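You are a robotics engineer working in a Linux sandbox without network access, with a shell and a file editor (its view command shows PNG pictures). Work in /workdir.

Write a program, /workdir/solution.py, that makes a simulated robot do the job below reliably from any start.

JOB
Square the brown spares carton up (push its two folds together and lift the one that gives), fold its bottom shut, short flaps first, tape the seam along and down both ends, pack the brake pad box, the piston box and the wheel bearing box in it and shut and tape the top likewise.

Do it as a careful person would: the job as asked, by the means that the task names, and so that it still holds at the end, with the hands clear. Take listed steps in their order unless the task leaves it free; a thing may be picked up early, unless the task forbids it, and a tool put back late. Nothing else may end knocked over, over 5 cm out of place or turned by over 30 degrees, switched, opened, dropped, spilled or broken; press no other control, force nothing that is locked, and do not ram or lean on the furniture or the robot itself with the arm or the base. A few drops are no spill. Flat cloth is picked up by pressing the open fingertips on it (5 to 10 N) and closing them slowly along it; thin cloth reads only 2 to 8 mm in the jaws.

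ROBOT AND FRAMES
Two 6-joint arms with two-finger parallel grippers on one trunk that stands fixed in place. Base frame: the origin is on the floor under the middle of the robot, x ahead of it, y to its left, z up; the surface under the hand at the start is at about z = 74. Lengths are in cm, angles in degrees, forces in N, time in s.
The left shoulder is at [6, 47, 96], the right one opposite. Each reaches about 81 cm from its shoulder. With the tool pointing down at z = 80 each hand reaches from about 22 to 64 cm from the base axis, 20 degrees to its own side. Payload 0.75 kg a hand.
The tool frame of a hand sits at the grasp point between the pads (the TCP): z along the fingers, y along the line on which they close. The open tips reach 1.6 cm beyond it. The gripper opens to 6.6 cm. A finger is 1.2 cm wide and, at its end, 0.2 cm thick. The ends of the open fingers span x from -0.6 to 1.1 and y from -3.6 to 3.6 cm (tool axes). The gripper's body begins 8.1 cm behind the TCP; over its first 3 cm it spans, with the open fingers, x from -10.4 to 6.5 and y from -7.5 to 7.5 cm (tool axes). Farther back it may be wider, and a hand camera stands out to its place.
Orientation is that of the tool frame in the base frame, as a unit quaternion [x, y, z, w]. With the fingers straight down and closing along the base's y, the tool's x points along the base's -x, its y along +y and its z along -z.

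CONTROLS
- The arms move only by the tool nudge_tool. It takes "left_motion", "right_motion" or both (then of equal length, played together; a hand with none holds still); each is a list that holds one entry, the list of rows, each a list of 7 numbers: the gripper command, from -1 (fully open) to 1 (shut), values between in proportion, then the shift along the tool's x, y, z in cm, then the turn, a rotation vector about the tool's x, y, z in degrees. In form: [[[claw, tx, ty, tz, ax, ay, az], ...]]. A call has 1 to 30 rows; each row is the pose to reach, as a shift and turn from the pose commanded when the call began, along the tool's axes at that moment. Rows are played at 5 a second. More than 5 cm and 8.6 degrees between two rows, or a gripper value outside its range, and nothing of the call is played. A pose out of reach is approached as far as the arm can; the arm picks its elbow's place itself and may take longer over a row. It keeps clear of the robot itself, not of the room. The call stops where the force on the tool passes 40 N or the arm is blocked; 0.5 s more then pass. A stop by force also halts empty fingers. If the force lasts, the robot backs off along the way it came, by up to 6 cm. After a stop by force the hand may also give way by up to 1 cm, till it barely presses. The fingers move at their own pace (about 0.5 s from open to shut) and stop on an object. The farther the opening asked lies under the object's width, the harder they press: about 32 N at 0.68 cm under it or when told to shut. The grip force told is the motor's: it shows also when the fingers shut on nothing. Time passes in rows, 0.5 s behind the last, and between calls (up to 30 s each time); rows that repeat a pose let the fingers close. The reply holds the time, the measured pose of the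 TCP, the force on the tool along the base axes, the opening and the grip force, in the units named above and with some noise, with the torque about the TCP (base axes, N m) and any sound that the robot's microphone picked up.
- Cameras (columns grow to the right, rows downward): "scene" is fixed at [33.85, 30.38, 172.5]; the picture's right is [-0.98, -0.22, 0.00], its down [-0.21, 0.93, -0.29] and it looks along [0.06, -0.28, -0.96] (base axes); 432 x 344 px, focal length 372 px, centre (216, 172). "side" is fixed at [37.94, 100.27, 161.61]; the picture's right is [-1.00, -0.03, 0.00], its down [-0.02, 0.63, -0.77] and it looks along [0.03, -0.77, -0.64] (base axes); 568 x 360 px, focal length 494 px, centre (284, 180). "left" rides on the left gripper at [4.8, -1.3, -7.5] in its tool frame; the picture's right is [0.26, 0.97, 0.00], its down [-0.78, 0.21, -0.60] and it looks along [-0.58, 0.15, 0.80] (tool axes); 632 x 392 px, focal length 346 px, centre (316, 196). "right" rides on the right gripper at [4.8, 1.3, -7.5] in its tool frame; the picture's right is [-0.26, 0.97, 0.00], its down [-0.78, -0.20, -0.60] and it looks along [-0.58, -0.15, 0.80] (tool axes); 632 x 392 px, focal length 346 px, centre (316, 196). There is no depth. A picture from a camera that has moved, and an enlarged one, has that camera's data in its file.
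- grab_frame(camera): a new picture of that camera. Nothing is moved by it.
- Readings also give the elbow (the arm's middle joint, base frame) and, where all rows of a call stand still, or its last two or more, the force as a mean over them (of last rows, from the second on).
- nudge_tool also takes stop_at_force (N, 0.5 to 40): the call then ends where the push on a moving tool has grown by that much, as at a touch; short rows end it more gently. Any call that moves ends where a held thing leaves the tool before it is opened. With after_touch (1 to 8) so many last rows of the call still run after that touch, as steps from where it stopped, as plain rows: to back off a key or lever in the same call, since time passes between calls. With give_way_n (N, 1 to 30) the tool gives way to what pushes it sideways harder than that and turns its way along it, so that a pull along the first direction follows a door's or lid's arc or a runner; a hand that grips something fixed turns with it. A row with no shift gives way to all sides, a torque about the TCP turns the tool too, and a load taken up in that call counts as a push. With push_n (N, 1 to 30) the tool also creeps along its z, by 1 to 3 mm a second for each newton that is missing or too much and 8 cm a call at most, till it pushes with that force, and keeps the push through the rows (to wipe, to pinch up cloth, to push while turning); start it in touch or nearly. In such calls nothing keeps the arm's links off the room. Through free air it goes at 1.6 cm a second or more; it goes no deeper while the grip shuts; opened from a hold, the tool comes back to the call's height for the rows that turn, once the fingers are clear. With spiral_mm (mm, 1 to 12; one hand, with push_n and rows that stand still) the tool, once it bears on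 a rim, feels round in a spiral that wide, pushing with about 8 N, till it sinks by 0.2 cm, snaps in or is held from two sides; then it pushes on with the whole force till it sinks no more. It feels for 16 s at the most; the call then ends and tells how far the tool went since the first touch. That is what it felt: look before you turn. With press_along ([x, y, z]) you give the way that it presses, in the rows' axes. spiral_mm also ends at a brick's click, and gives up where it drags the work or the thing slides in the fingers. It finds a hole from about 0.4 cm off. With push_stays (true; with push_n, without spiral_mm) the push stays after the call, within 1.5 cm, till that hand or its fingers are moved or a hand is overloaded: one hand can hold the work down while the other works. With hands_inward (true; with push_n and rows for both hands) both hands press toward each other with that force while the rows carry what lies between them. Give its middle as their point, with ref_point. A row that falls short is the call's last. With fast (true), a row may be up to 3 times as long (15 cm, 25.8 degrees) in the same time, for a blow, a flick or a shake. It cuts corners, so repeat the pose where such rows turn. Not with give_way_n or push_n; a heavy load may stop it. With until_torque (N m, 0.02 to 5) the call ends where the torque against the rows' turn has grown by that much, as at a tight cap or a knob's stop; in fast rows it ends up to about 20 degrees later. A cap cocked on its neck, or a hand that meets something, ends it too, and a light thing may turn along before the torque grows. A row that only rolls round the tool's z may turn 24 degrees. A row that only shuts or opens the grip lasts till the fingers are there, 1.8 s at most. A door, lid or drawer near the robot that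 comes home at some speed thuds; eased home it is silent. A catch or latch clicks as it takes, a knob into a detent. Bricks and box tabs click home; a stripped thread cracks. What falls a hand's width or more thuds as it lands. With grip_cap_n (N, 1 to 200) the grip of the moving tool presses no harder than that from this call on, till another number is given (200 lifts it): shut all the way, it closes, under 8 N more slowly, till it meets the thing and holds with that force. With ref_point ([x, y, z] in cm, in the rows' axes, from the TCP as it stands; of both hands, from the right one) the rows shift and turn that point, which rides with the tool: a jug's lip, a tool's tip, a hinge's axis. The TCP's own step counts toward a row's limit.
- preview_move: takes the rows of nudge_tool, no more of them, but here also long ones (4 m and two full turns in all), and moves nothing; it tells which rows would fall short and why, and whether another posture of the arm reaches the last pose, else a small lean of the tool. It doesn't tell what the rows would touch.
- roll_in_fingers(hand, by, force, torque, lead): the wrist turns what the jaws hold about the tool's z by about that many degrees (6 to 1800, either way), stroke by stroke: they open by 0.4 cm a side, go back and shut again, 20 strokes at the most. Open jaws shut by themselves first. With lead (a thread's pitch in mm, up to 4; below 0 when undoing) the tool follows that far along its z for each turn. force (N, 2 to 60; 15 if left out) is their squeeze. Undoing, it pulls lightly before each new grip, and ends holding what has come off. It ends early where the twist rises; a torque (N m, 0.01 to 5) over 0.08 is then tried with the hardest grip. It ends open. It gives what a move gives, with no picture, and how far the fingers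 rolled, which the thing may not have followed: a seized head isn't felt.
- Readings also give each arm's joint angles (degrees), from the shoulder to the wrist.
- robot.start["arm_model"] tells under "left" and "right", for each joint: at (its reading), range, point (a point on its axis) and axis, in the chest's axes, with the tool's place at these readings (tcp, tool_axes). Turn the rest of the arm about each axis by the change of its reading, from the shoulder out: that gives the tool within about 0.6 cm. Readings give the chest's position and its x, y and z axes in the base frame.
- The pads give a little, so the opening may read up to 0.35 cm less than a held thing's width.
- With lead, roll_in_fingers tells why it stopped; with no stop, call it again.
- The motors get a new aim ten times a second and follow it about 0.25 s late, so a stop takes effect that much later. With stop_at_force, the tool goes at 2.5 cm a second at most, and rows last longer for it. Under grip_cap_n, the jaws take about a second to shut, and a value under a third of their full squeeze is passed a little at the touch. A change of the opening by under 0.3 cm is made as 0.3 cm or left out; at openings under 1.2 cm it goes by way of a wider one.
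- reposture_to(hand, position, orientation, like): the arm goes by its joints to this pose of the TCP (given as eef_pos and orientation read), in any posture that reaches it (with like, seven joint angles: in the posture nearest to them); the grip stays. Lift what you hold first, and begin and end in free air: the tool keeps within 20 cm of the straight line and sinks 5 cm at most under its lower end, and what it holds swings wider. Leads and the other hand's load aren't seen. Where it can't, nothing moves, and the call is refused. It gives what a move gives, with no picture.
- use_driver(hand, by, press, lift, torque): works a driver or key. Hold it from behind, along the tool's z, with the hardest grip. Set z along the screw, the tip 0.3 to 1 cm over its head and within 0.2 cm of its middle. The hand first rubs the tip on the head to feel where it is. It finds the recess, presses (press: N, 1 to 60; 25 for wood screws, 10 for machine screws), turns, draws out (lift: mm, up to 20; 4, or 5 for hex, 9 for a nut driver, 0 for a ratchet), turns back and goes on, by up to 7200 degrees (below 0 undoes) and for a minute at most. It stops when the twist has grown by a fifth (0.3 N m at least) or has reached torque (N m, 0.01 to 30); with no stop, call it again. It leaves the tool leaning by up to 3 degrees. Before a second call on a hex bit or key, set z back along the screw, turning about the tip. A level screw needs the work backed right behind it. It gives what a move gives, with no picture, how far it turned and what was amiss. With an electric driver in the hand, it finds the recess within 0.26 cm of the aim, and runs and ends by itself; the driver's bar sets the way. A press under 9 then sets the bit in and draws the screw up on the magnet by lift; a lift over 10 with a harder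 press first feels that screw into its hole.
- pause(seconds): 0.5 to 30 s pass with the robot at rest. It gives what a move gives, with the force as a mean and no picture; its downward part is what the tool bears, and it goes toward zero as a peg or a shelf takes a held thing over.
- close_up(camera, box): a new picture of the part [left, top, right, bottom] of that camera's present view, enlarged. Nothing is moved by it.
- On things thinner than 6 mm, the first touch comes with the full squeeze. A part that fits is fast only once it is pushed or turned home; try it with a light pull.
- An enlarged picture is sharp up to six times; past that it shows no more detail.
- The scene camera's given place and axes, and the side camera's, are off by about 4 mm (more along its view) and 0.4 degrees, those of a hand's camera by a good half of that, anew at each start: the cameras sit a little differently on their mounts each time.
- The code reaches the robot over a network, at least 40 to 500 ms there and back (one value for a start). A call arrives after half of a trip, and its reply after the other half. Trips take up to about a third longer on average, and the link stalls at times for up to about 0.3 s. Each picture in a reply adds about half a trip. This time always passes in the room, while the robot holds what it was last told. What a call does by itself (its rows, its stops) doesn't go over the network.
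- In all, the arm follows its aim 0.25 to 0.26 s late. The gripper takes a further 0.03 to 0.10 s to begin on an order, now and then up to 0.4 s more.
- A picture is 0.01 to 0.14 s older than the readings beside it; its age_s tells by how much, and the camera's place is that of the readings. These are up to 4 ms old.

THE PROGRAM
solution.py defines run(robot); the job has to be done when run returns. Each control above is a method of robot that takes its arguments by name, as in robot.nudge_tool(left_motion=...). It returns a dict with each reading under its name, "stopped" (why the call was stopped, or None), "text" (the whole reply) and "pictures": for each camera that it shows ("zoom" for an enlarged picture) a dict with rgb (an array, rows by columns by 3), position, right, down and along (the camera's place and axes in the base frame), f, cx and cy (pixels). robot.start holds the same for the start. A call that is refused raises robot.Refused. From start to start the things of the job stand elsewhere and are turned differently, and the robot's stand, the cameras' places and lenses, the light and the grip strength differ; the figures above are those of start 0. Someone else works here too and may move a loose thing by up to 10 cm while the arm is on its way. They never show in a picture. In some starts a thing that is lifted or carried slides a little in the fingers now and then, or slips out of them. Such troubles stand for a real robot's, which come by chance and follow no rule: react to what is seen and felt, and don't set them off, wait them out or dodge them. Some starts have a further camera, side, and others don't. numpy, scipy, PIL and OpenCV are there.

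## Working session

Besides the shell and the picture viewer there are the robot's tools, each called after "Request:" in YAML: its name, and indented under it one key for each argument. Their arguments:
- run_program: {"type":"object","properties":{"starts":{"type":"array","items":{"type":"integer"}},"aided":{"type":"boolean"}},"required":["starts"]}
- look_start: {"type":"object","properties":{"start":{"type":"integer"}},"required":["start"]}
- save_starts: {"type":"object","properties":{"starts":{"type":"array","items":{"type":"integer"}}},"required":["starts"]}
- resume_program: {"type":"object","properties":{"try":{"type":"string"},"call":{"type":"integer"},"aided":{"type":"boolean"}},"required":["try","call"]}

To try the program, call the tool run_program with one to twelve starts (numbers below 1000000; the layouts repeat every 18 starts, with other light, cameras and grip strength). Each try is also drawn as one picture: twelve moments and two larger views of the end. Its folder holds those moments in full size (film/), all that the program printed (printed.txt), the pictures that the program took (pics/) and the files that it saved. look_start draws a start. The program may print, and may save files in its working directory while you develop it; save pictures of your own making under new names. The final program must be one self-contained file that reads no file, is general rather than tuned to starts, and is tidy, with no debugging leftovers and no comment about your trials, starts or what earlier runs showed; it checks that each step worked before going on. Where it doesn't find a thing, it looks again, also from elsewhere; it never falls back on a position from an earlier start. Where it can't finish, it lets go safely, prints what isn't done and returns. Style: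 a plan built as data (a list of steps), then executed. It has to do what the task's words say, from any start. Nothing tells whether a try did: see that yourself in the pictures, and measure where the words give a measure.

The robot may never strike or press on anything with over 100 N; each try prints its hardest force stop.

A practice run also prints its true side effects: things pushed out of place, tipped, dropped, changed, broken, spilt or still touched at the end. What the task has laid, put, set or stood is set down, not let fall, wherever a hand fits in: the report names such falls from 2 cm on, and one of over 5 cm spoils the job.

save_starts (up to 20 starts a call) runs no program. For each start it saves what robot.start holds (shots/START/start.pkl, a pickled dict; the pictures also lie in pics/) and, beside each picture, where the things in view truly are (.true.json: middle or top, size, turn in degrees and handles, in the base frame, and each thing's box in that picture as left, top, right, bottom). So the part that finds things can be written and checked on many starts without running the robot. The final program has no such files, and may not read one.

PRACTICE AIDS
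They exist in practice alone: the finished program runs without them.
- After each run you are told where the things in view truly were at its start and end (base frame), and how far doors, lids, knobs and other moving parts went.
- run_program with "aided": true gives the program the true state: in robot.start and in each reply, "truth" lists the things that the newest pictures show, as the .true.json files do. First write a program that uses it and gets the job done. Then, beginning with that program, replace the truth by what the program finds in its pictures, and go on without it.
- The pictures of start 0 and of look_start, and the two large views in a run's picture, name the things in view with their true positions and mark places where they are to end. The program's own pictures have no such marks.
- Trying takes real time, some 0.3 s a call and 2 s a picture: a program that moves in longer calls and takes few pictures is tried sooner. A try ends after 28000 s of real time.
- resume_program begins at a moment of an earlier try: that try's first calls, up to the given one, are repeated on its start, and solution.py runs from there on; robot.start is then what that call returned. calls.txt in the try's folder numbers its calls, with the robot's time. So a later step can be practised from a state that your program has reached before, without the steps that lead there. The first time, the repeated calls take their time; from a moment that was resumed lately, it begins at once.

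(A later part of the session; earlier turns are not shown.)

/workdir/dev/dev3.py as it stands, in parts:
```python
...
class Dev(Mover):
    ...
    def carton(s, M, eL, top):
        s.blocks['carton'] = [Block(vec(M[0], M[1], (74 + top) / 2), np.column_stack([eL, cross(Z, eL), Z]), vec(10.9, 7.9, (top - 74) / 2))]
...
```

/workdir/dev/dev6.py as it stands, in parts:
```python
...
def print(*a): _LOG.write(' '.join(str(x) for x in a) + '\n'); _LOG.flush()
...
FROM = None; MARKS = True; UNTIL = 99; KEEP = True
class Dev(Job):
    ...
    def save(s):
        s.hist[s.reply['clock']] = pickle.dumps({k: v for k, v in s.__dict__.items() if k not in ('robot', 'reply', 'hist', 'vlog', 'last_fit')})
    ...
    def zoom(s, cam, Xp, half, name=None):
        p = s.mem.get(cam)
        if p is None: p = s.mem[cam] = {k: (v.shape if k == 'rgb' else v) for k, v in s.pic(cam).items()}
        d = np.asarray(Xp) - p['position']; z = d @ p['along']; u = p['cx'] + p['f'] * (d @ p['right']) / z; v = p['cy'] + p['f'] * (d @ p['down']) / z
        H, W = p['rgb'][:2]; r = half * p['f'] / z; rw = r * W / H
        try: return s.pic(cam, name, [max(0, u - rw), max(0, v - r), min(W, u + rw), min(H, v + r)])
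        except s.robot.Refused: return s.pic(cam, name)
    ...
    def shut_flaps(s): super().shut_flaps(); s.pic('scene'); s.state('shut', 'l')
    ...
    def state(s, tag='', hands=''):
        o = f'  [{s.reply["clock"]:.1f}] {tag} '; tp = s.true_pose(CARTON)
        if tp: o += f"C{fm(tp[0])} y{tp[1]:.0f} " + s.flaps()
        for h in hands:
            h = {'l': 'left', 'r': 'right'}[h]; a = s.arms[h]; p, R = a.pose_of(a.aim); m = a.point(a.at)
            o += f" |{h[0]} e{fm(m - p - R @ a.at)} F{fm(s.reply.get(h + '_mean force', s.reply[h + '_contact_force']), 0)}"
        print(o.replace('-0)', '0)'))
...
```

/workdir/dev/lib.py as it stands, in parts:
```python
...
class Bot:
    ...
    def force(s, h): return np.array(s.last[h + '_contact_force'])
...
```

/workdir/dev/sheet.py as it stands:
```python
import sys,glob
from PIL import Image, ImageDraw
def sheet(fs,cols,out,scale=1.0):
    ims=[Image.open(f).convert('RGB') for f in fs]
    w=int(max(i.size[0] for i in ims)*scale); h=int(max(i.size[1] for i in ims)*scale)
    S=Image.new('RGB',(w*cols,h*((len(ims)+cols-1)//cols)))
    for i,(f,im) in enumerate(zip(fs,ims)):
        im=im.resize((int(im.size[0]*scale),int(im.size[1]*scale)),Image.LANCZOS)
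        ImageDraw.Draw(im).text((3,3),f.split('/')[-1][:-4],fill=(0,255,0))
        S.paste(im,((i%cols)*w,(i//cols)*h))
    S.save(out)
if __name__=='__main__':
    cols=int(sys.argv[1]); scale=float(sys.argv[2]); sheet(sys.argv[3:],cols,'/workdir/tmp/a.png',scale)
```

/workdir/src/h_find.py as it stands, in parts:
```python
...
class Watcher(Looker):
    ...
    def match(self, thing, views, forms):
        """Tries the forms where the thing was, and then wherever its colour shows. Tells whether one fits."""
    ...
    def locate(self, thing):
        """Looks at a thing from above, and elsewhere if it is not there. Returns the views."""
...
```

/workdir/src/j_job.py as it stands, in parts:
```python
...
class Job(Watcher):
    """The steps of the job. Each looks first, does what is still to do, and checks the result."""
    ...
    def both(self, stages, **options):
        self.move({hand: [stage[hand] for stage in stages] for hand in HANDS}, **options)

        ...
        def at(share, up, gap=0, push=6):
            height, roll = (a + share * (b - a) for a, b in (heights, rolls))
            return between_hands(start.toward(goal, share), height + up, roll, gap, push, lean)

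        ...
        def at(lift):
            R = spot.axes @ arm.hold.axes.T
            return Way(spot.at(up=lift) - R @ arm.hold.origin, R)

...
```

```bash
cd /workdir; cat dev/dev6.py dev/mk.sh dev/sum.py dev/calls.py; cat src/e_fit.py src/f_look.py
```

```text
# ---------------------------------------------------------------- dev helpers
import pickle, os, sys, time, traceback
from PIL import Image
np.set_printoptions(precision=2, suppress=True, linewidth=160)
_LOG = open('log.txt', 'w'); _print = print
def print(*a): _LOG.write(' '.join(str(x) for x in a) + '\n'); _LOG.flush()
def fm(v, n=1): return '(' + ' '.join(f'{x:.{n}f}' for x in np.ravel(v)).replace('-0 ', '0 ') + ')'
FROM = None; MARKS = True; UNTIL = 99; KEEP = True
class Dev(Job):
    def __init__(s, robot):
        s.truth = {}; s.hist = {}; s.mem = {}; s.nview = 0; s.tag = ''; s.vlog = []; s.stepno = 0
        if FROM: robot.start['pictures'] = pickle.load(open('/workdir/shots/0/start.pkl', 'rb'))['pictures']
        super().__init__(robot)
        if FROM:
            hist = pickle.load(open(f'/workdir/runs/{FROM}/state.pkl', 'rb')); t = robot.start['clock']
            k = min(hist, key=lambda x: abs(x - t)); tr = s.truth; fresh = s.things; s.__dict__.update(pickle.loads(hist[k])); s.truth.update(tr)
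            for n, th in s.things.items(): th.forms, th.colours = fresh[n].forms, fresh[n].colours
            s.hist = {a: v for a, v in hist.items() if a <= k}; print('resumed', t, k); s.take(robot.start)
    def note(s, r):
        for t in r.get('truth', []) or []: s.truth[t['name'].replace('brown spares carton', 'C').replace('red tape', 'tape')] = dict(t, seen=getattr(s,'reply',r)['clock'])
        ex = [f'{k}={r[k]}' for k in r if 'cx and cy' not in k and not k.startswith(('stops so', 'left_', 'right_', 'chest', 'left joints', 'right joints')) and k not in ('stopped', 'text', 'clock', 'truth', 'pictures', 'arm_model', 'taken')]
        if r.get('stopped'): ex.append('STOPPED ' + str(r['stopped']))
        if ex: print('   >>', r.get('clock'), ex)
    def take(s, r):
        s.note(r); return super().take(r)
    def save(s):
        s.hist[s.reply['clock']] = pickle.dumps({k: v for k, v in s.__dict__.items() if k not in ('robot', 'reply', 'hist', 'vlog', 'last_fit')})
    def dump(s):
        pickle.dump(s.hist, open('state.pkl', 'wb'))
        for d in s.vlog:
            for k in ('tints', 'features'): d['view'].__dict__.pop(k, 0)
        if KEEP: pickle.dump((s.arms, s.vlog, s.bare), open('views.pkl', 'wb'))
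    def snap(s, hand):
        robot = s.robot
        class Tap:
            def grab_frame(_, **k): r = robot.grab_frame(**k); s.note(r); return r
        s.robot = Tap()
        try: v = super().snap(hand)
        finally: s.robot = robot
        f = sys._getframe(1); names = []
        while f and len(names) < 6: names.append(f.f_code.co_name); f = f.f_back
        s.tag = next((n for n in names if n in ('calibrate', 'survey', 'locate', 'confirm', 'see_hold', 'tape_shows')), '')
        s.nview += 1; s.vlog.append(dict(n=s.nview, tag=s.tag, t=s.reply['clock'], view=v, truth=dict(s.truth), blocks=dict(s.blocks), hold=s.arms[hand].hold, things={n: (t.spot, t.form) for n, t in s.things.items()}))
        if s.tag != 'calibrate': Image.fromarray(v.rgb).save(f'v{s.nview:03d}{s.tag[:4]}{hand[0]}.jpg', quality=85)
        return v
    def pic(s, cam, name=None, box=None):
        r = s.robot.grab_frame(camera=cam) if box is None else s.robot.close_up(camera=cam, box=[int(b) for b in box]); s.note(r)
        p = r['pictures'][cam if box is None else 'zoom']
        if name: Image.fromarray(p['rgb']).save(name + '.png')
        return p
    def zoom(s, cam, Xp, half, name=None):
        p = s.mem.get(cam)
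        if p is None: p = s.mem[cam] = {k: (v.shape if k == 'rgb' else v) for k, v in s.pic(cam).items()}
        d = np.asarray(Xp) - p['position']; z = d @ p['along']; u = p['cx'] + p['f'] * (d @ p['right']) / z; v = p['cy'] + p['f'] * (d @ p['down']) / z
        H, W = p['rgb'][:2]; r = half * p['f'] / z; rw = r * W / H
        try: return s.pic(cam, name, [max(0, u - rw), max(0, v - r), min(W, u + rw), min(H, v + r)])
        except s.robot.Refused: return s.pic(cam, name)
    def true_pose(s, name):
        T = s.truth
        if name == CARTON:
            if 'C' in T and 'C back wall' in T: return (vec(*T['C']['centre']) + T['C back wall']['centre']) / 2, T['C']['yaw']
        elif name in T: return vec(*(T[name]['handles'][0] if name == GUN else T[name]['centre'])), T[name]['yaw']
    def flaps(s):
        T = s.truth; o = 'W' + fm([T['C ' + k]['now'] for k in ('left wall', 'right wall') if 'C ' + k in T][:1], 0)
        for e in ('bottom', 'top'): o += ' ' + e[0] + fm([T.get(f'C {k} {e} flap', {'now': np.nan})['now'] for k in ('left', 'right', 'front', 'back')], 0)
        return o if 'C' in T else ''
    def convinces(s, thing, form, fits):
        ok = super().convinces(thing, form, fits); f = fits[form]; tp = s.true_pose(thing.name)
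        e = '' if tp is None else 'err' + fm([*(f.values[:2] - tp[0][:2]), wrap(f.values[2] - tp[1], 180)], 2)
        rest = sorted((g.best - f.best, k) for k, g in fits.items() if k != form)[-1:]
        print(f"  [{s.reply['clock']:.0f}] v{s.nview} {'ok ' if ok else 'NO '}{thing.name[:6]} {form[1] if thing.name == CARTON else '' if form == next(iter(thing.forms)) else form} {fm(f.values)} {e} mis {f.misfit:.3f} firm {f.firmness((.6, .6, 4)):.0f}",
              *[f'next {k[1]} {d:.0f} {s.flaps()}' for d, k in rest if thing.name == CARTON])
        return ok
    def judge(s, thing, wrong, seen):
        tp = s.true_pose(thing.name); e = '' if tp is None else 'err' + fm([*(thing.spot.middle - tp[0])[:2], wrap(heading(thing.spot.along) - tp[1], 180)], 2)
        print(f"  [{s.reply['clock']:.0f}] v{s.nview} confirm {thing.name[:6]} {wrong}/{seen} {e}"); super().judge(thing, wrong, seen)
    def see_hold(s, hand):
        try: return super().see_hold(hand)
        finally:
            a = s.arms[hand]; f = s.__dict__.get('last_fit'); p, R = a.pose; n = a.hold.thing.name; o = ''
            if n in s.truth:
                t = s.truth[n]; own = vec(0, 0, 2.9) if n == GUN else vec(0, 0, a.hold.thing.form[2] / 2); tp = s.true_pose(n)[0]
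                o = 'err' + fm(a.hold.points(own) - R.T @ (tp - p))
                if n == GUN: d = R.T @ (vec(*t['centre']) - tp); o += f' piv {a.hold.pivot:.1f} true {heading((-d[0], d[2])):.1f}'
            if f: print(f"  [{s.reply['clock']:.0f}] v{s.nview} hold {n[:6]} {fm(f.values)} mis {f.misfit:.3f} w {s.width(hand)} {o}")
    def shut_flaps(s): super().shut_flaps(); s.pic('scene'); s.state('shut', 'l')
    def tape_shows(s):
        r = super().tape_shows(); print('  tape', r, fm([min(s.last_shares[a:b]) for a, b in ((0, 11), (11, 16), (16, 27), (27, 32))], 2)); return r
    def state(s, tag='', hands=''):
        o = f'  [{s.reply["clock"]:.1f}] {tag} '; tp = s.true_pose(CARTON)
        if tp: o += f"C{fm(tp[0])} y{tp[1]:.0f} " + s.flaps()
        for h in hands:
            h = {'l': 'left', 'r': 'right'}[h]; a = s.arms[h]; p, R = a.pose_of(a.aim); m = a.point(a.at)
            o += f" |{h[0]} e{fm(m - p - R @ a.at)} F{fm(s.reply.get(h + '_mean force', s.reply[h + '_contact_force']), 0)}"
        print(o.replace('-0)', '0)'))
    def mark(s, tag):
        a = s.arms['right']; r = a.point(a.at); o = ''
        if MARKS:
            s.n = getattr(s, 'n', 0) + 1; s.zoom('scene', r, 16, f'm{s.n:02d}{tag}')
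            if GUN in s.truth and a.hold:
                t = s.truth[GUN]; H = vec(*t['handles'][0]); d = unit(t['centre'] - H); w = unit(cross(d, a.pose[1][:, 1])); u = turn(w, -10.25) @ d
                c, y = s.true_pose(CARTON); b = spot_at(*c[:2], -90 + wrap(y + 90, 180), c[2] + 5.25)
                o = 'roller' + fm((H + 23.75 * u - 3.55 * cross(w, u) - b.middle) @ b.axes) + ' slant %.0f' % math.degrees(math.atan2(-u @ b.along, -u[2]))
        s.state(tag + ' ' + o, 'lr')
def main(b):
    while b.stepno < min(len(PLAN), UNTIL):
        step = PLAN[b.stepno]; b.save(); print(f"== {b.stepno} [{b.reply['clock']:.1f}] {step.words}")
        if not carry_out(b, step): print('GAVE UP'); break
        b.stepno += 1
    b.save(); _print('reached step', b.stepno, 'of', len(PLAN))
def run(robot):
    import types; m = types.ModuleType(__name__); m.__dict__.update(globals()); sys.modules[__name__] = m
    b = Dev(robot); t = time.time()
    try: main(b)
    except Trouble as e: print('TROUBLE', e, traceback.format_exc()[-500:])
    except Exception as e: print('CRASH', traceback.format_exc()[-1500:])
    print('real', round(time.time() - t), 'clock', b.reply['clock']); b.dump()
#!/bin/bash
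# mk.sh [python lines...] : dev build
cd /workdir; cat src/[a-y]_*.py dev/dev6.py > solution.py; for a in "$@"; do if [ -f "$a" ]; then cat "$a"; else echo "$a"; fi >> solution.py; done; python3 -m py_compile solution.py && echo ok
import sys,glob,re,os
runs=sorted(glob.glob('/workdir/runs/*'),key=lambda r:int(os.path.basename(r).split('_')[0]))
sel=[r for r in runs if any(os.path.basename(r).startswith(a) for a in sys.argv[1:])] if len(sys.argv[1])>2 else runs[-int(sys.argv[1]):]
for r in sel:
    if not os.path.exists(r+'/log.txt'): print(os.path.basename(r),open(r+'/printed.txt').read()[-600:]); continue
    L=open(r+'/log.txt').read().split('\n'); o=[]; step=''; across=[]; mis=0; conf=0
    for i,l in enumerate(L):
        if l.startswith('=='): step=l.split(']')[0][3:]+']'
        if l.startswith('Trouble'): o.append(f'   {step} {l.split(": ",1)[1][:70]} <- {L[i-1].strip()[:95]}')
        if l.startswith(('GAVE','CRASH','TROUBLE')): o.append('   '+(l if l[0]=='G' else '\n'.join(L[i:])[-500:]))
        if 'STOPPED' in l or re.search('thud|crack|heard=[^rs]',l): o.append(l[:120])
        m=re.search(r'(stick|top|over) roller\((\S+) (\S+) (\S+)\)',l)
        if m: across.append(m[3])
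        m=re.search(r' ok .* mis (\S+)',l)
        if m: mis=max(mis,float(m[1]))
        m=re.search(r'confirm .{6} (\d+)/(\d+)',l)
        if m and not L[i+1].startswith('Trouble'): conf=max(conf,int(m[1])/(0.05*int(m[2])+100))
    print(os.path.basename(r),step,L[-2],'| across',' '.join(across),f'| mis {mis} conf {conf:.2f}'); 
    if o: print('\n'.join(o))
import sys,re
R='/workdir/runs/'+sys.argv[1]; C=[(int(l.split()[0]),float(l.split()[1])) for l in open(R+'/calls.txt') if l[0].isdigit()]
for l in open(R+'/log.txt'):
    m=re.match(r'== (\d+) \[([\d.]+)\] (.*)',l)
    if m: t=float(m[2]); print(m[1],m[3][:14],'call',[n for n,c in C if abs(c-t)<0.06][:1],end='; ')
print()

# --------------------------------------------------------------------------- fitting shapes to pictures
# Hue, its tolerance, and the least strength of colour with which a pixel counts.
COLOURS = {'card': (3, 11, 0.07), 'tape': (1, 10, 0.2), 'red': (-26, 13, 0.06), 'yellow': (21, 8, 0.1), 'blue': (186, 22, 0.07)}
PLAY = cv2.getStructuringElement(cv2.MORPH_ELLIPSE, (35, 35))   # how far an outline may be off, in pixels


def cover(view, hulls):
    """The pixels that the convex hulls cover."""
    mask = np.zeros(view.rgb.shape[:2], np.uint8)
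    for hull in hulls:
        points = np.clip(view.pixels(hull), -2000, 2000)
        cv2.fillConvexPoly(mask, cv2.convexHull(np.int32(np.round(16 * points))), 1, shift=4)
    return mask


def likeness(view, colours):
    """For each pixel from 1, has one of the colours, over 0, cannot tell, to -1, has not."""
    hue, strength, light = view.tints
    score = np.full(hue.shape, -1, np.float32)
    for colour in colours:
        middle, spread, least = COLOURS[colour]
        fits = np.abs(wrap(hue - middle)) < spread + 0.3 / (strength + 0.01)
        level = np.maximum(least, 0.45 * cv2.dilate(np.float32(strength * fits * (light > 0.2)), np.ones((5, 5))))
        score = np.maximum(score, np.where(fits, np.clip((strength / level - 1) * 2.5, -1, 1), -1))
    return np.float32(score * np.clip((light - 0.1) / 0.1, 0, 1))


def filled(score):
    """The scores with each patch of colour filled out to its convex outline, over print and labels."""
    joined = cv2.morphologyEx(np.uint8(score > 0.5), cv2.MORPH_OPEN, np.ones((2, 2)))
    for outline in cv2.findContours(cv2.dilate(joined, np.ones((3, 3))), cv2.RETR_EXTERNAL, cv2.CHAIN_APPROX_SIMPLE)[0]:
        inside = cv2.fillConvexPoly(np.zeros_like(joined), cv2.convexHull(outline), 1)
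        score[cv2.erode(inside, np.ones((5, 5))) > 0] = 1
    return score


def patches(score):
    """The middles of the largest patches of a colour."""
    _, _, stats, middles = cv2.connectedComponentsWithStats(np.uint8(score > 0.5))
    return [middles[k] for k in 1 + np.argsort(-stats[1:, cv2.CC_STAT_AREA])[:3] if stats[k, cv2.CC_STAT_AREA] > 200]


def merit(scores, masks):
    return sum(cv2.sumElems(cv2.copyTo(score, mask))[0] for score, mask in zip(scores, masks))


class Fit:
    """The values with which the masks of a shape, one for each picture of scores, cover its colour best."""

    def __init__(self, scores, masks, guess, steps):
        self.scores, self.masks, self.values = scores, masks, vec(*guess)
        for size in (4, 1, 0.3):
            simplex = self.values + size * np.vstack([np.zeros(len(steps)), np.diag(steps)])
            self.values = minimize(lambda values: -self.merit(values), self.values, method='Nelder-Mead',
                                   options={'initial_simplex': simplex, 'xatol': 0.1 * size, 'fatol': 1e9, 'maxfev': 250}).x
        self.best = self.merit(self.values)

    def merit(self, values):
        return merit(self.scores, self.masks(*values))

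    @cached_property
    def misfit(self):
        """The share of the pixels near the outline that speak against it."""
        wrong = told = 1.0
        for score, mask in zip(self.scores, self.masks(*self.values)):
            inside = cv2.morphologyEx(mask, cv2.MORPH_CLOSE, np.ones((5, 5)))
            near, far = (cv2.morphologyEx(inside, cv2.MORPH_GRADIENT, np.ones((n, n))) > 0 for n in (5, 17))
            agreed = (score * (2.0 * inside - 1))[far & ~near]
            wrong, told = wrong - agreed[agreed < 0].sum(), told + np.abs(agreed).sum()
        return wrong / told

    def firmness(self, changes):
        """The least number of pixels that speak against changing any one value by that much."""
        return min(self.best - self.merit(self.values + way * change) for change in np.diag(changes) for way in (-1, 1))

# --------------------------------------------------------------------------- looking
LEVEL = 74.0                                # the table top
FINGER_HULLS = vec([(x, y, z) for z, xs, ys in ((1.8, (-0.1, 1.2), (-0.1, 0.4)), (-4.6, (-2.9, 2.6), (0.3, 2.3))) for x in xs for y in ys],
                   [(x, y, z) for z in (-4.4, -6.6) for x in (-2.9, 2.55) for y in (-0.2, 3)])
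# Camera places, for the left hand, and turns about the line of sight from which the arms are calibrated.
SIGHTINGS = ([(26, 14, 112, 0), (36, 26, 104, 35), (36, 12, 122, -30)],
             [(20, 12, 97, 100), (42, 14, 110, -110), (24, 32, 120, 150), (28, 20, 104, -150)],
             [(30, 10, 104, -70), (22, 24, 108, 70), (40, 22, 118, 130), (28, 12, 120, -140)])


def board_through(points, dice):
    """The block round the leaning board on which most of the points lie."""
    points, best = points[(points[:, 2] > LEVEL + 2) & (np.linalg.norm(points - (60, 0, LEVEL), axis=1) < 70)], []
    for a, b, c in points[dice.integers(len(points), size=(400, 3))]:
        normal = cross(b - a, c - a)
        if 0.2 < abs(normal[2]) / (np.linalg.norm(normal) + 1e-9) < 0.8:
            best = max(best, points[np.abs((points - a) @ unit(normal)) < 0.5], key=len)
    if len(best) < 40:
        raise Trouble('the leaflet was not seen')
    best = best[np.linalg.norm(best - np.median(best, axis=0), axis=1) < 25]
    axes = frame(np.linalg.svd(best - best.mean(0), full_matrices=False)[2][2], y=Z)
    low, high = (best @ axes).min(0), (best @ axes).max(0)
    return Block(axes @ (low + high) / 2, axes, (high - low) / 2 * (1, 1, 0) + (3, 3, 0.4))


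class Looker(Mover):
    """Takes pictures with the hand cameras, and calibrates the arms by them."""

    def __init__(self, robot):
        super().__init__(robot)
        self.lens = {hand: View(arm, robot.start['pictures'][hand]).on_hand for hand, arm in self.arms.items()}
        self.blocks['unknown'] = [Block(vec(50, 0, 77), np.eye(3), vec(32, 90, 6))]
        self.blocks['leaflet'] = [Block(vec(78, 0, 88), turn(Y, 25), vec(16, 90, 20))]

    def snap(self, hand):
        """A picture, with masks for what the robot hides and for what lies behind the work."""
        view = View(self.arms[hand], self.robot.grab_frame(camera=hand)['pictures'][hand])
        p, R = view.tool
        fingers = FINGER_HULLS + self.width(hand) / 2 * Y
        other = self.arms[OTHER[hand]]
        balls = [(middle, radius) for middle, radius in zip(*balls_of(other, other.joints, other.claw))
                 if (middle - view.place) @ view.axes[:, 2] > radius]
        view.hidden = cover(view, [p + hull * (1, side, 1) @ R.T for hull in fingers for side in (1, -1)]
                            + [middle + CORNERS * (radius, radius, 0) @ view.axes.T for middle, radius in balls])
        rows, columns = np.indices(view.hidden.shape)
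        ground = view.on_level(np.c_[columns.ravel(), rows.ravel()], LEVEL).reshape(*rows.shape, 3)
        view.backdrop = cover(view, hulls_of(self.blocks['leaflet'])) | (np.abs(ground[..., :2] - (45, 0)) > (35, 85)).any(-1)
        return view

    def viewpoint(self, hand, place, target, spin=0):
        """The camera at that place, with the target in the part of the picture that the fingers leave free."""
        sight = unit(target - place)
        down = turn(sight, spin) @ (unit((target - self.arms[hand].shoulder) * (1, 1, 0)) + Z)
        at, axes = self.lens[hand]
        return Way(place, frame(sight, y=down) @ (axes @ turn(X, 12)).T, OPEN, at=at)

    def views_from(self, hand, viewpoints):
        """A picture from the first of the viewpoints that the hand, if idle, can get to, as a list of one or none."""
        for way in [] if self.arms[hand].hold or self.arms[hand].force.any() else viewpoints:
            with suppress(NoRoom):
                goal = self.posture_for(hand, [way], room=10)
                if self.gauge(hand, claw=OPEN)(goal) > 2.5:
                    self.travel(hand, goal, OPEN)
                    self.glide(hand, goal)
                    return [self.snap(hand)]
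        return []

    def views_over(self, hand, target, height=42, back=13, swing=0):
        """A picture from above the target, from the side of the hand's shoulder."""
        toward = about_z(swing) @ unit((self.arms[hand].shoulder - target) * (1, 1, 0))
        return self.views_from(hand, (self.viewpoint(hand, target + (back + more) * toward + (height - less) * Z, target, spin)
                                      for more, less in ((0, 0), (6, 2), (12, 4), (20, 6), (-6, 0), (28, 8))
                                      for spin in (0, 50, -50, 180)))

    def calibrate(self):
        """Finds the errors of both arms' readings from many pictures of the leaflet, and where that stands."""
        for hand, arm in self.arms.items():
            for lift in (4, 8, 2):
                with suppress(self.robot.Refused):
                    self.swing(hand, arm.aim - vec(0, lift, 0, 0, 0, 0))
                    break
        target, views = vec(70, -10, 86), []
        for sightings in SIGHTINGS:
            for hand, side in SIDES.items():
                for x, y, z, spin in sightings:
                    views += self.views_from(hand, (self.viewpoint(hand, vec(x - out, (y + out) * side, z), target, spin + more)
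                                                    for out in (0, 4, 8) for more in (0, 25, -25)))
            bundle = Bundle(views)
            commanded = [arm.aim - arm.offset for arm in self.arms.values()]
            miss = bundle.adjust(list(self.arms.values()))
            for arm, q in zip(self.arms.values(), commanded):
                arm.aim = q + arm.offset
            target = np.median(bundle.points, axis=0)
            useful = [view.arm.name for view, count in zip(views, np.bincount(bundle.view)) if count > 60]
            if miss < 0.15 and min(map(useful.count, HANDS)) >= 6:
                self.blocks['leaflet'] = [board_through(bundle.points, self.dice)]
                return
        raise Trouble('the arms could not be calibrated')
```

```bash
cd /workdir; for k in 1 3 4; do echo "--- $k"; grep -n -A22 "^== 2" runs/091_start$k/log.txt | cut -c1-190 | head -34; done; sed -n 110,126p runs/091_start3/calls.txt | cut -c1-160
```

```text
--- 1
9:== 2 [117.7] square the carton up
10-  [124] v20 confirm brake  0/22483 err(0.14 0.25 -0.93)
11-Trouble at "square the carton up": the fingers have not closed on the brake pad box
12-  [146] v22 ok carton 2 (46.0 -12.1 -82.3) err(0.40 0.32 0.71) mis 0.000 firm 2314 next 12 -3147 W(2) b(0 0 0 0) t(0 0 0 0)
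13-  [157] v23 ok brake   (38.9 20.7 129.2) err(0.49 0.10 -0.78) mis 0.000 firm 108
14-  [163] v24 confirm brake  0/22075 err(0.49 0.10 -0.78)
15-  [176] v25 hold brake  (0.2 -0.2 -1.3 -2.9) mis 0.009 w 4.91 err(-0.1 0.3 0.0)
16-  [187] v26 ok brake   (38.3 31.8 -0.6) err(0.25 0.26 -1.64) mis 0.000 firm 87
17-  [190] v27 ok piston  (46.7 15.3 56.2) err(0.31 0.28 1.17) mis 0.000 firm 82
18-  [197] v28 confirm piston 0/24355 err(0.31 0.28 1.17)
19-  [209] v29 hold piston (-0.2 -0.1 -0.5 -1.3) mis 0.005 w 5.3 err(-0.3 0.3 -0.1)
20-  [220] v30 ok piston  (52.1 24.1 -0.9) err(0.34 0.38 0.14) mis 0.000 firm 90
21-  [224] v31 confirm carton 29/95136 err(0.40 0.32 0.71)
22-  [247] v33 ok carton 2 (42.0 -10.3 -89.4) err(0.37 0.32 0.56) mis 0.000 firm 1930 next 12 -2997 W(2) b(0 0 0 0) t(0 0 0 0)
23-  [266] v35 confirm carton 1682/52348 err(0.37 0.32 0.56)
24-Trouble at "square the carton up": the fingertips have left the folds
25-   >> 292.1 ['heard=thud']
26-  [298] v37 ok carton 32 (37.4 -7.3 -78.8) err(0.22 0.40 0.20) mis 0.004 firm 3083 next 22 -6660 W(30) b(0 1 0 0) t(0 1 1 0)
27-  [316] v39 confirm carton 102/65565 err(0.22 0.40 0.20)
28-  [359] v41 ok carton 80 (36.5 -2.7 -78.8) err(0.32 0.15 -0.80) mis 0.007 firm 1940 next 90 -3984 W(78) b(0 1 0 0) t(0 1 1 0)
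29-== 3 [358.6] stand it bottom up
30-  [380] v43 confirm carton 19/226536 err(0.32 0.15 -0.80)
31-  [413] v45 ok carton open (41.0 0.6 -89.6) err(0.33 0.47 -0.60) mis 0.018 firm 1665 next shorts in -17179 W(86) b(0 1 0 0) t(0 1 0 1)
--- 3
8:== 2 [123.7] square the carton up
9-  [135] v20 confirm brake  1/21551 err(0.72 -0.05 0.06)
10-  [148] v21 hold brake  (-0.3 0.0 -0.8 0.3) mis 0.000 w 4.9 err(-0.6 -0.5 0.3)
11-  [162] v22 ok brake   (33.7 31.6 59.8) err(0.76 0.05 -0.16) mis 0.000 firm 100
12-  [170] v23 confirm wheel  0/18458 err(0.86 0.06 0.61)
13-  [183] v24 hold wheel  (-0.1 -0.1 -0.5 -2.1) mis 0.081 w 4.58 err(-0.7 0.7 0.3)
14-  [193] v25 ok wheel   (64.1 19.7 -31.2) err(0.91 -0.03 -0.17) mis 0.000 firm 107
15-  [198] v26 confirm carton 110/98051 err(0.86 -0.03 0.87)
16-  [214] v28 ok carton 2 (42.2 -10.7 -90.9) err(0.67 -0.03 0.08) mis 0.009 firm 1807 next 12 -2684 W(2) b(0 0 0 0) t(0 0 0 0)
17-  [228] v30 confirm carton 1352/50645 err(0.67 -0.03 0.08)
18-Trouble at "square the carton up": the fingertips have left the folds
19-  [255] v32 ok carton 22 (47.0 -5.4 -92.9) err(0.55 0.14 0.10) mis 0.015 firm 1284 next 12 -2155 W(17) b(0 1 1 -0) t(0 1 0 -1)
20-Trouble at "square the carton up": the left arm has no room at [48. 15. 77.]
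21-  [263] v34 ok carton 22 (47.0 -5.3 -92.6) err(0.60 0.18 0.43) mis 0.009 firm 1615 next 12 -2247 W(17) b(0 1 1 -0) t(0 1 0 -1)
22-Trouble at "square the carton up": the left arm has no room at [48. 15. 77.]
23-  [270] v36 ok carton 22 (47.0 -5.3 -92.6) err(0.61 0.18 0.41) mis 0.011 firm 1627 next 12 -2023 W(17) b(0 1 1 -0) t(0 1 0 -1)
24-Trouble at "square the carton up": the left arm has no room at [48. 15. 77.]
25-GAVE UP
26-real 268 clock 273.0
--- 4
8:== 2 [121.9] square the carton up
9-  [130] v20 confirm piston 0/24934 err(0.26 -0.66 -0.74)
10-  [138] v21 hold piston (0.0 -0.0 -1.1 -0.5) mis 0.000 w 5.28 err(-0.2 -0.6 0.1)
11-  [149] v22 ok piston  (52.0 15.9 -1.0) err(0.26 -0.71 -1.03) mis 0.000 firm 126
12-  [156] v23 confirm brake  1/22364 err(0.07 -0.56 0.12)
13-  [166] v24 hold brake  (-0.1 0.2 -0.8 0.5) mis 0.000 w 4.9 err(-0.3 -0.5 0.0)
14-  [176] v25 ok brake   (35.9 32.0 -0.5) err(0.35 -0.50 -0.53) mis 0.000 firm 142
15-  [180] v26 confirm carton 125/97041 err(0.07 -0.60 -0.21)
16-  [196] v28 ok carton 2 (41.8 -10.5 -91.3) err(0.04 -0.46 -1.28) mis 0.003 firm 1753 next 12 -3945 W(2) b(0 0 0 0) t(0 0 0 0)
17-  [207] v30 confirm carton 535/53295 err(0.04 -0.46 -1.28)
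18-Trouble at "square the carton up": the fingertips have left the folds
19-  [233] v32 ok carton 22 (43.8 -8.0 -88.2) err(-0.06 -0.34 -1.19) mis 0.004 firm 1271 next 12 -3533 W(19) b(0 1 1 -0) t(0 1 1 -1)
20-  [243] v34 confirm carton 251/55177 err(-0.06 -0.34 -1.19)
21-  [285] v36 ok carton 80 (43.5 -2.9 -86.9) err(-0.01 -0.68 0.06) mis 0.011 firm 1586 next 90 -3387 W(77) b(0 1 1 -0) t(0 1 0 -1)
22-== 3 [285.3] stand it bottom up
23-  [305] v38 confirm carton 0/221544 err(-0.01 -0.68 0.06)
24-  [333] v40 ok carton open (40.6 0.4 -90.8) err(0.32 -0.62 -0.77) mis 0.036 firm 1494 next shorts in -14257 W(86) b(0 1 1 -0) t(0 1 1 -1)
25-== 4 [333.0] fold its bottom shut
26-  [344] v42 confirm carton 713/134049 err(0.32 -0.62 -0.77)
27-  [374] v44 ok carton front in (40.5 0.7 -90.2) err(0.28 -0.43 -1.19) mis 0.008 firm 1863 next shorts in -3973 W(88) b(87 82 30 -2) t(0 1 0 2)
28-  [394] v46 confirm carton 1412/80068 err(0.28 -0.43 -1.19)
29-  [431] v48 ok carton folded (40.2 0.7 -91.2) err(0.20 -0.37 -1.24) mis 0.027 firm 1576 next pressed -1146 W(90) b(84 84 30 29) t(0 1 2 -0)
30-== 5 [431.2] tape its bottom
110 224.6 s nudge_tool
111 225.6 s nudge_tool
112 226.5 s nudge_tool
113 227.5 s nudge_tool
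114 227.8 s grab_frame
115 228.2 s grab_frame
116 230.0 s nudge_tool
117 231.6 s nudge_tool
118 232.8 s nudge_tool
119 233.9 s nudge_tool
120 235.1 s nudge_tool
121 237.7 s nudge_tool
122 241.2 s nudge_tool
123 242.4 s nudge_tool
124 244.2 s nudge_tool
125 247.6 s nudge_tool
126 248.6 s nudge_tool
```

```bash
cd /workdir; sed -n 1,8p runs/091_start1/log.txt | cut -c1-150; sed -n 1,14p runs/091_start2/log.txt | cut -c1-150; ls runs/091_start1 | head -80 | tr '\n' ' '; nproc; sed -n 60,72p runs/091_start1/calls.txt
```

```text
== 0 [0.0] calibrate the arms
== 1 [84.9] find the things
  [118] v19 ok carton 2 (46.1 -12.1 -83.0) err(0.41 0.27 0.01) mis 0.002 firm 2572
  [118] v19 NO tape g  (65.3 -48.0 -220.1) err(25.25 -2.83 -40.13) mis 0.232 firm 474
  [118] v19 ok tape g  (40.7 -44.9 0.1) err(0.66 0.32 0.14) mis 0.054 firm 852
  [118] v19 ok brake   (34.0 24.6 129.1) err(0.14 0.25 -0.93) mis 0.001 firm 171
  [118] v19 ok piston  (46.7 15.3 54.7) err(0.26 0.32 -0.27) mis 0.000 firm 225
  [118] v19 ok wheel   (60.6 17.2 26.6) err(0.51 0.37 0.57) mis 0.016 firm 76
== 0 [0.0] calibrate the arms
== 1 [91.1] find the things
  [126] v19 ok carton 2 (34.4 -13.7 -84.7) err(0.69 0.32 0.30) mis 0.001 firm 2467
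  [126] v19 NO tape g  (21.0 -7.8 -3.7) err(-14.03 42.43 -3.72) mis 0.434 firm 14
  [126] v19 NO tape g  (9.0 -4.9 129.2) err(-26.00 45.32 -50.81) mis 0.010 firm 0
  [126] v19 NO tape g  (11.8 -7.4 184.3) err(-23.17 42.76 4.25) mis 0.167 firm 21
  [126] v19 NO tape g  (20.9 -7.9 -3.0) err(-14.06 42.32 -2.95) mis 0.441 firm 15
  [126] v19 ok brake   (52.6 9.8 40.9) err(0.66 0.46 0.88) mis 0.000 firm 223
  [126] v19 ok piston  (36.7 22.3 88.5) err(0.54 0.33 0.52) mis 0.001 firm 259
  [126] v19 ok wheel   (57.9 26.9 -11.7) err(0.56 0.43 -0.66) mis 0.004 firm 185
  [146] v24 ok tape g  (36.3 -49.9 -0.4) err(1.32 0.32 -0.40) mis 0.016 firm 1013
== 2 [146.0] square the carton up
  [155] v25 confirm piston 20/24391 err(0.54 0.33 0.52)
  [178] v26 hold piston (-0.1 0.0 0.2 3.6) mis 0.029 w 5.29 err(0.1 0.6 -0.1)
calls.txt film film.png log.txt pics printed.txt solution.py state.pkl v015survr.jpg v016survl.jpg v017survl.jpg v018survl.jpg v019survr.jpg v020confl.jpg v021local.jpg v022locar.jpg v023local.jpg v024confl.jpg v025see_l.jpg v026local.jpg v027local.jpg v028confl.jpg v029see_l.jpg v030local.jpg v031confr.jpg v032local.jpg v033locar.jpg v034confl.jpg v035confr.jpg v036local.jpg v037locar.jpg v038confl.jpg v039confr.jpg v040local.jpg v041locar.jpg v042confl.jpg v043confr.jpg v044local.jpg v045locar.jpg v046confl.jpg v047confr.jpg v048local.jpg v049local.jpg v050locar.jpg v051local.jpg v052locar.jpg v053survr.jpg v054survl.jpg v055survl.jpg v056survl.jpg v057survr.jpg v058survr.jpg v059survr.jpg v060survl.jpg v061survl.jpg v062survr.jpg v063local.jpg v064locar.jpg v065local.jpg v066locar.jpg v067survr.jpg v068survl.jpg v069survl.jpg v070survl.jpg v071survr.jpg v072survr.jpg v073survr.jpg v074survl.jpg v075survl.jpg v076survr.jpg views.pkl 2
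60 116.8 s nudge_tool
61 117.7 s nudge_tool
62 117.8 s grab_frame
63 124.2 s nudge_tool
64 124.4 s grab_frame
65 126.2 s nudge_tool
66 130.5 s nudge_tool
67 131.5 s nudge_tool
68 133.2 s nudge_tool
69 139.9 s nudge_tool
70 142.5 s nudge_tool
71 143.4 s nudge_tool
72 143.5 s grab_frame
```

```bash
cd /workdir; python3 - <<'E'
import re
p='dev/dev6.py'; s=open(p).read()
s=s.replace("    def shut_flaps(s):","    def locate(s, thing):\n        v = super().locate(thing)\n        if not any(a.hold or a.force.any() for a in s.arms.values()): s.save()\n        return v\n    def shut_flaps(s):")
open(p,'w').write(s)
open('dev/calls.py','w').write('''import sys,re
R='/workdir/runs/'+sys.argv[1]; C=[(int(l.split()[0]),float(l.split()[1]),l.split()[3]) for l in open(R+'/calls.txt') if l[0].isdigit()]
for l in open(R+'/log.txt'):
    m=re.match(r'== (\\d+) \\[([\\d.]+)\\] (.*)',l)
    if m: t=float(m[2]); print('\\n'+m[1],m[3][:14],'call',[n for n,c,k in C if abs(c-t)<0.06][:1],end='; ')
    m=re.match(r'  \\[(\\d+)\\] v(\\d+) ok (\\w+)',l)
    if m and len(sys.argv)>2: t=float(m[1]); print(m[3][:4],m[1],[n for n,c,k in C if abs(c-t)<0.9 and k=='grab_frame'][-1:],end=' ')
print()
''')
E
cat > dev/x1.py <<'E'
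def _both(s, stages, **o):
    f = sys._getframe(1).f_code.co_name
    if f != 'square' or len(stages) < 4: Job.both(s, stages, **o)
    if f == 'square':
        for st in stages if len(stages) >= 4 else [None]:
            if st: Job.both(s, [st], **dict(o, hold=0))
            s.n = getattr(s, 'n', 0) + 1; s.zoom('side' if 'side' in s.robot.start['pictures'] and not FROM else 'scene', s.carton.spot.at(up=3), 16, f'm{s.n:02d}')
            s.state('F%.0f' % np.linalg.norm(s.arms['right'].force), 'lr')
Dev.both = _both
E
python3 dev/calls.py 091_start3; dev/mk.sh "FROM='091_start3'" "UNTIL=3" "TRIES=1" dev/x1.py
```

```text
0 calibrate the  call []; 
1 find the thing call [45]; 
2 square the car call [62]; 
ok
```

Request:
resume_program:
  try: "091_start3"
  call: 62
  aided: true

```text
start 3: the program ran to its end; ended at 250 s after 78 calls; force stops 0; side effects: spares carton is still touched; spares carton right is still touched; spares carton left is still touched; picture: runs/092_start3/film.png
truly, at the start (base frame, cm): brown spares carton middle [39.0, -11.1, 74.2], turned -85.0 degrees; brake pad box middle [31.1, 6.3, 75.5], turned -100.0 degrees; brown spares carton inside top [34.6, -11.5, 81.8], turned -85.0 degrees; piston box middle [51.5, 17.2, 76.6], turned 5.0 degrees; wheel bearing box middle [51.8, 4.7, 75.4], turned -7.0 degrees; brown spares carton back bottom flap middle [31.5, -26.8, 75.1], turned to 0.0 degrees (shut 90.0, open 0.0); brown spares carton front bottom flap middle [30.2, -11.9, 74.2], turned to 0.0 degrees (shut 90.0, open 0.0); brown spares carton left bottom flap middle [30.3, -8.8, 74.8], turned to 0.0 degrees (shut 90.0, open 0.0); brown spares carton back wall middle [40.4, -26.0, 75.1], turned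 to 178.0 degrees (shut 90.0, open 0.0); brown spares carton left wall middle [38.8, -8.1, 74.8], turned to 2.0 degrees (shut 90.0, open 0.0); brown spares carton right bottom flap middle [32.2, -29.8, 74.4], turned to -0.0 degrees (shut 90.0, open 0.0); brown spares carton right wall middle [40.7, -29.0, 74.4], turned to 2.0 degrees (shut 90.0, open 0.0); brown spares carton left top flap middle [47.2, -7.3, 74.8], turned to 0.0 degrees (shut 90.0, open 0.0); brown spares carton back top flap middle [49.2, -25.2, 75.1], turned to 0.0 degrees (shut 90.0, open 0.0); brown spares carton front top flap middle [47.9, -10.3, 74.2], turned to 0.0 degrees (shut 90.0, open 0.0); brown spares carton right top flap middle [49.1, -28.2, 74.4], turned to -0.0 degrees (shut 90.0, open 0.0)
truly, at the end (base frame, cm): brown spares carton middle [41.9, -0.6, 79.9], turned -92.0 degrees; brake pad box middle [33.0, 31.7, 75.5], turned -120.0 degrees; brown spares carton inside top [37.4, 0.7, 87.5], turned -92.0 degrees; piston box middle [51.5, 17.2, 76.6], turned 5.0 degrees; wheel bearing box middle [63.1, 19.6, 75.4], turned -31.0 degrees; brown spares carton left wall middle [42.0, 2.5, 80.1], turned to 2.0 degrees (shut 90.0, open 0.0); brown spares carton right wall middle [41.4, -18.4, 82.9], turned to 2.0 degrees (shut 90.0, open 0.0); brown spares carton back wall middle [41.5, -15.3, 83.1], turned to 178.0 degrees (shut 90.0, open 0.0); brown spares carton right top flap middle [49.9, -18.6, 82.9], turned to -0.0 degrees (shut 90.0, open 0.0); brown spares carton left bottom flap middle [33.5, 2.7, 80.1], turned to 0.0 degrees (shut 90.0, open 0.0); brown spares carton left top flap middle [50.5, 2.3, 80.2], turned to 0.0 degrees (shut 90.0, open 0.0); brown spares carton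 right bottom flap middle [32.9, -18.1, 82.8], turned to -0.0 degrees (shut 90.0, open 0.0); brown spares carton back top flap middle [50.4, -15.5, 83.1], turned to 0.0 degrees (shut 90.0, open 0.0); brown spares carton front bottom flap middle [33.0, -0.3, 79.9], turned to 0.2 degrees (shut 90.0, open 0.0); brown spares carton front top flap middle [50.8, -0.8, 80.0], turned to 0.0 degrees (shut 90.0, open 0.0); brown spares carton back bottom flap middle [32.6, -15.0, 83.0], turned to 0.0 degrees (shut 90.0, open 0.0)
truly, parts that move: brown spares carton back bottom flap turns from 90 (shut) to 0 (open) degrees: 0 at the start, 0 to 0 on the way, 0 at the end; brown spares carton front bottom flap turns from 90 (shut) to 0 (open) degrees: 0 at the start, 0 to 0.2 on the way, 0.2 at the end; brown spares carton left bottom flap turns from 90 (shut) to 0 (open) degrees: 0 at the start, 0 to 0 on the way, 0 at the end; brown spares carton back wall turns from 90 (shut) to 0 (open) degrees: 178 at the start, 178 to 178 on the way, 178 at the end; brown spares carton left wall turns from 90 (shut) to 0 (open) degrees: 2 at the start, 2 to 2 on the way, 2 at the end; brown spares carton right bottom flap turns from 90 (shut) to 0 (open) degrees: -0 at the start, -0 to -0 on the way, -0 at the end; brown spares carton right wall turns from 90 (shut) to 0 (open) degrees: 2 at the start, 2 to 2 on the way, 2 at the end; brown spares carton left top flap turns from 90 (shut) to 0 (open) degrees: 0 at the start, 0 to 0 on the way, 0 at the end
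reached step 2 of 13
```

```bash
cd /workdir; tail -22 runs/092_start3/log.txt | cut -c1-170; python3 dev/calls.py 092_start3 x; python3 dev/sheet.py 4 0.8 runs/092_start3/m*.png
```

```text
  [147] v21 hold brake  (-0.3 0.1 -0.8 -0.8) mis 0.000 w 4.9 err(-0.6 -0.5 0.3)
  [161] v22 ok brake   (33.8 31.8 59.9) err(0.75 0.06 -0.13) mis 0.000 firm 102
  [169] v23 confirm wheel  0/18506 err(0.86 0.06 0.61)
  [182] v24 hold wheel  (-0.1 -0.0 -0.4 -0.1) mis 0.000 w 4.58 err(-0.6 0.5 0.2)
  [192] v25 ok wheel   (64.0 19.6 -31.5) err(0.86 0.03 -0.51) mis 0.000 firm 98
  [196] v26 confirm carton 130/97669 err(0.86 -0.03 0.87)
  [212] v28 ok carton 2 (42.0 -10.6 -91.0) err(0.62 -0.02 0.01) mis 0.006 firm 1965 next 12 -2667 W(2) b(0 0 0 0) t(0 0 0 0)
  [225] v30 confirm carton 1344/54135 err(0.62 -0.02 0.01)
  [227.2] F0 C(41.4 -10.6 74.7) y-91 W(2) b(0 0 0 0) t(0 0 0 0) |l e(0.0 -0.2 0.2) F(-4 2 2) |r e(0.1 0.1 0.0) F(-4 -1 4)
  [229.6] F0 C(41.4 -11.2 74.7) y-91 W(2) b(0 0 0 0) t(0 0 0 0) |l e(0.1 -0.2 0.3) F(-4 3 4) |r e(0.4 -1.0 0.2) F(-10 -10 15)
  [231.2] F3 C(41.3 -11.4 74.7) y-91 W(2) b(0 0 0 0) t(0 0 0 0) |l e(-0.1 -0.4 0.3) F(-2 5 6) |r e(0.5 -0.8 0.2) F(-7 -11 9)
  [232.9] F7 C(41.3 -11.3 74.7) y-91 W(2) b(0 0 0 0) t(0 0 0 0) |l e(-0.1 -0.4 0.3) F(-5 10 4) |r e(0.5 -0.9 0.2) F(-9 -16 13)
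  [234.5] F10 C(41.3 -11.3 74.7) y-91 W(2) b(0 0 0 0) t(0 0 0 0) |l e(-0.1 -0.4 0.3) F(-4 15 7) |r e(0.5 -0.9 0.2) F(-7 -18 8)
  [237.6] F10 C(41.5 -11.3 75.5) y-91 W(2) b(0 0 0 0) t(0 0 0 0) |l e(-0.1 -0.4 0.3) F(3 9 5) |r e(0.7 -0.9 0.3) F(1 -16 -4)
  [239.1] F10 C(41.4 -11.2 76.0) y-91 W(2) b(0 0 0 0) t(0 0 0 0) |l e(-0.1 -0.4 0.3) F(3 10 5) |r e(0.7 -1.0 0.3) F(0 -16 -4)
  [240.7] F10 C(41.5 -11.2 76.5) y-90 W(2) b(0 0 0 0) t(0 0 0 0) |l e(-0.0 -0.4 0.3) F(4 9 4) |r e(0.8 -1.1 0.4) F(0 -16 -2)
  [242.2] F9 C(41.5 -11.0 77.3) y-90 W(2) b(0 0 0 0) t(0 0 0 0) |l e(-0.1 -0.3 0.3) F(3 10 2) |r e(0.9 -1.3 0.4) F(0 -17 -2)
  [244.2] F8 C(41.7 -10.4 78.3) y-90 W(2) b(0 0 0 0) t(0 0 0 0) |l e(0.1 -0.0 0.3) F(3 8 2) |r e(0.9 -1.6 0.4) F(0 -16 0)
  [246.2] F6 C(42.0 -9.6 79.4) y-91 W(2) b(0 0 0 0) t(0 0 0 0) |l e(0.5 0.5 0.3) F(1 10 4) |r e(1.3 -2.0 0.3) F(0 -16 0)
Trouble at "square the carton up": the fingertips have left the folds
GAVE UP
real 146 clock 249.6

2 square the car call [62]; brak 161 [79] whee 192 [97] cart 212 [108] 
```

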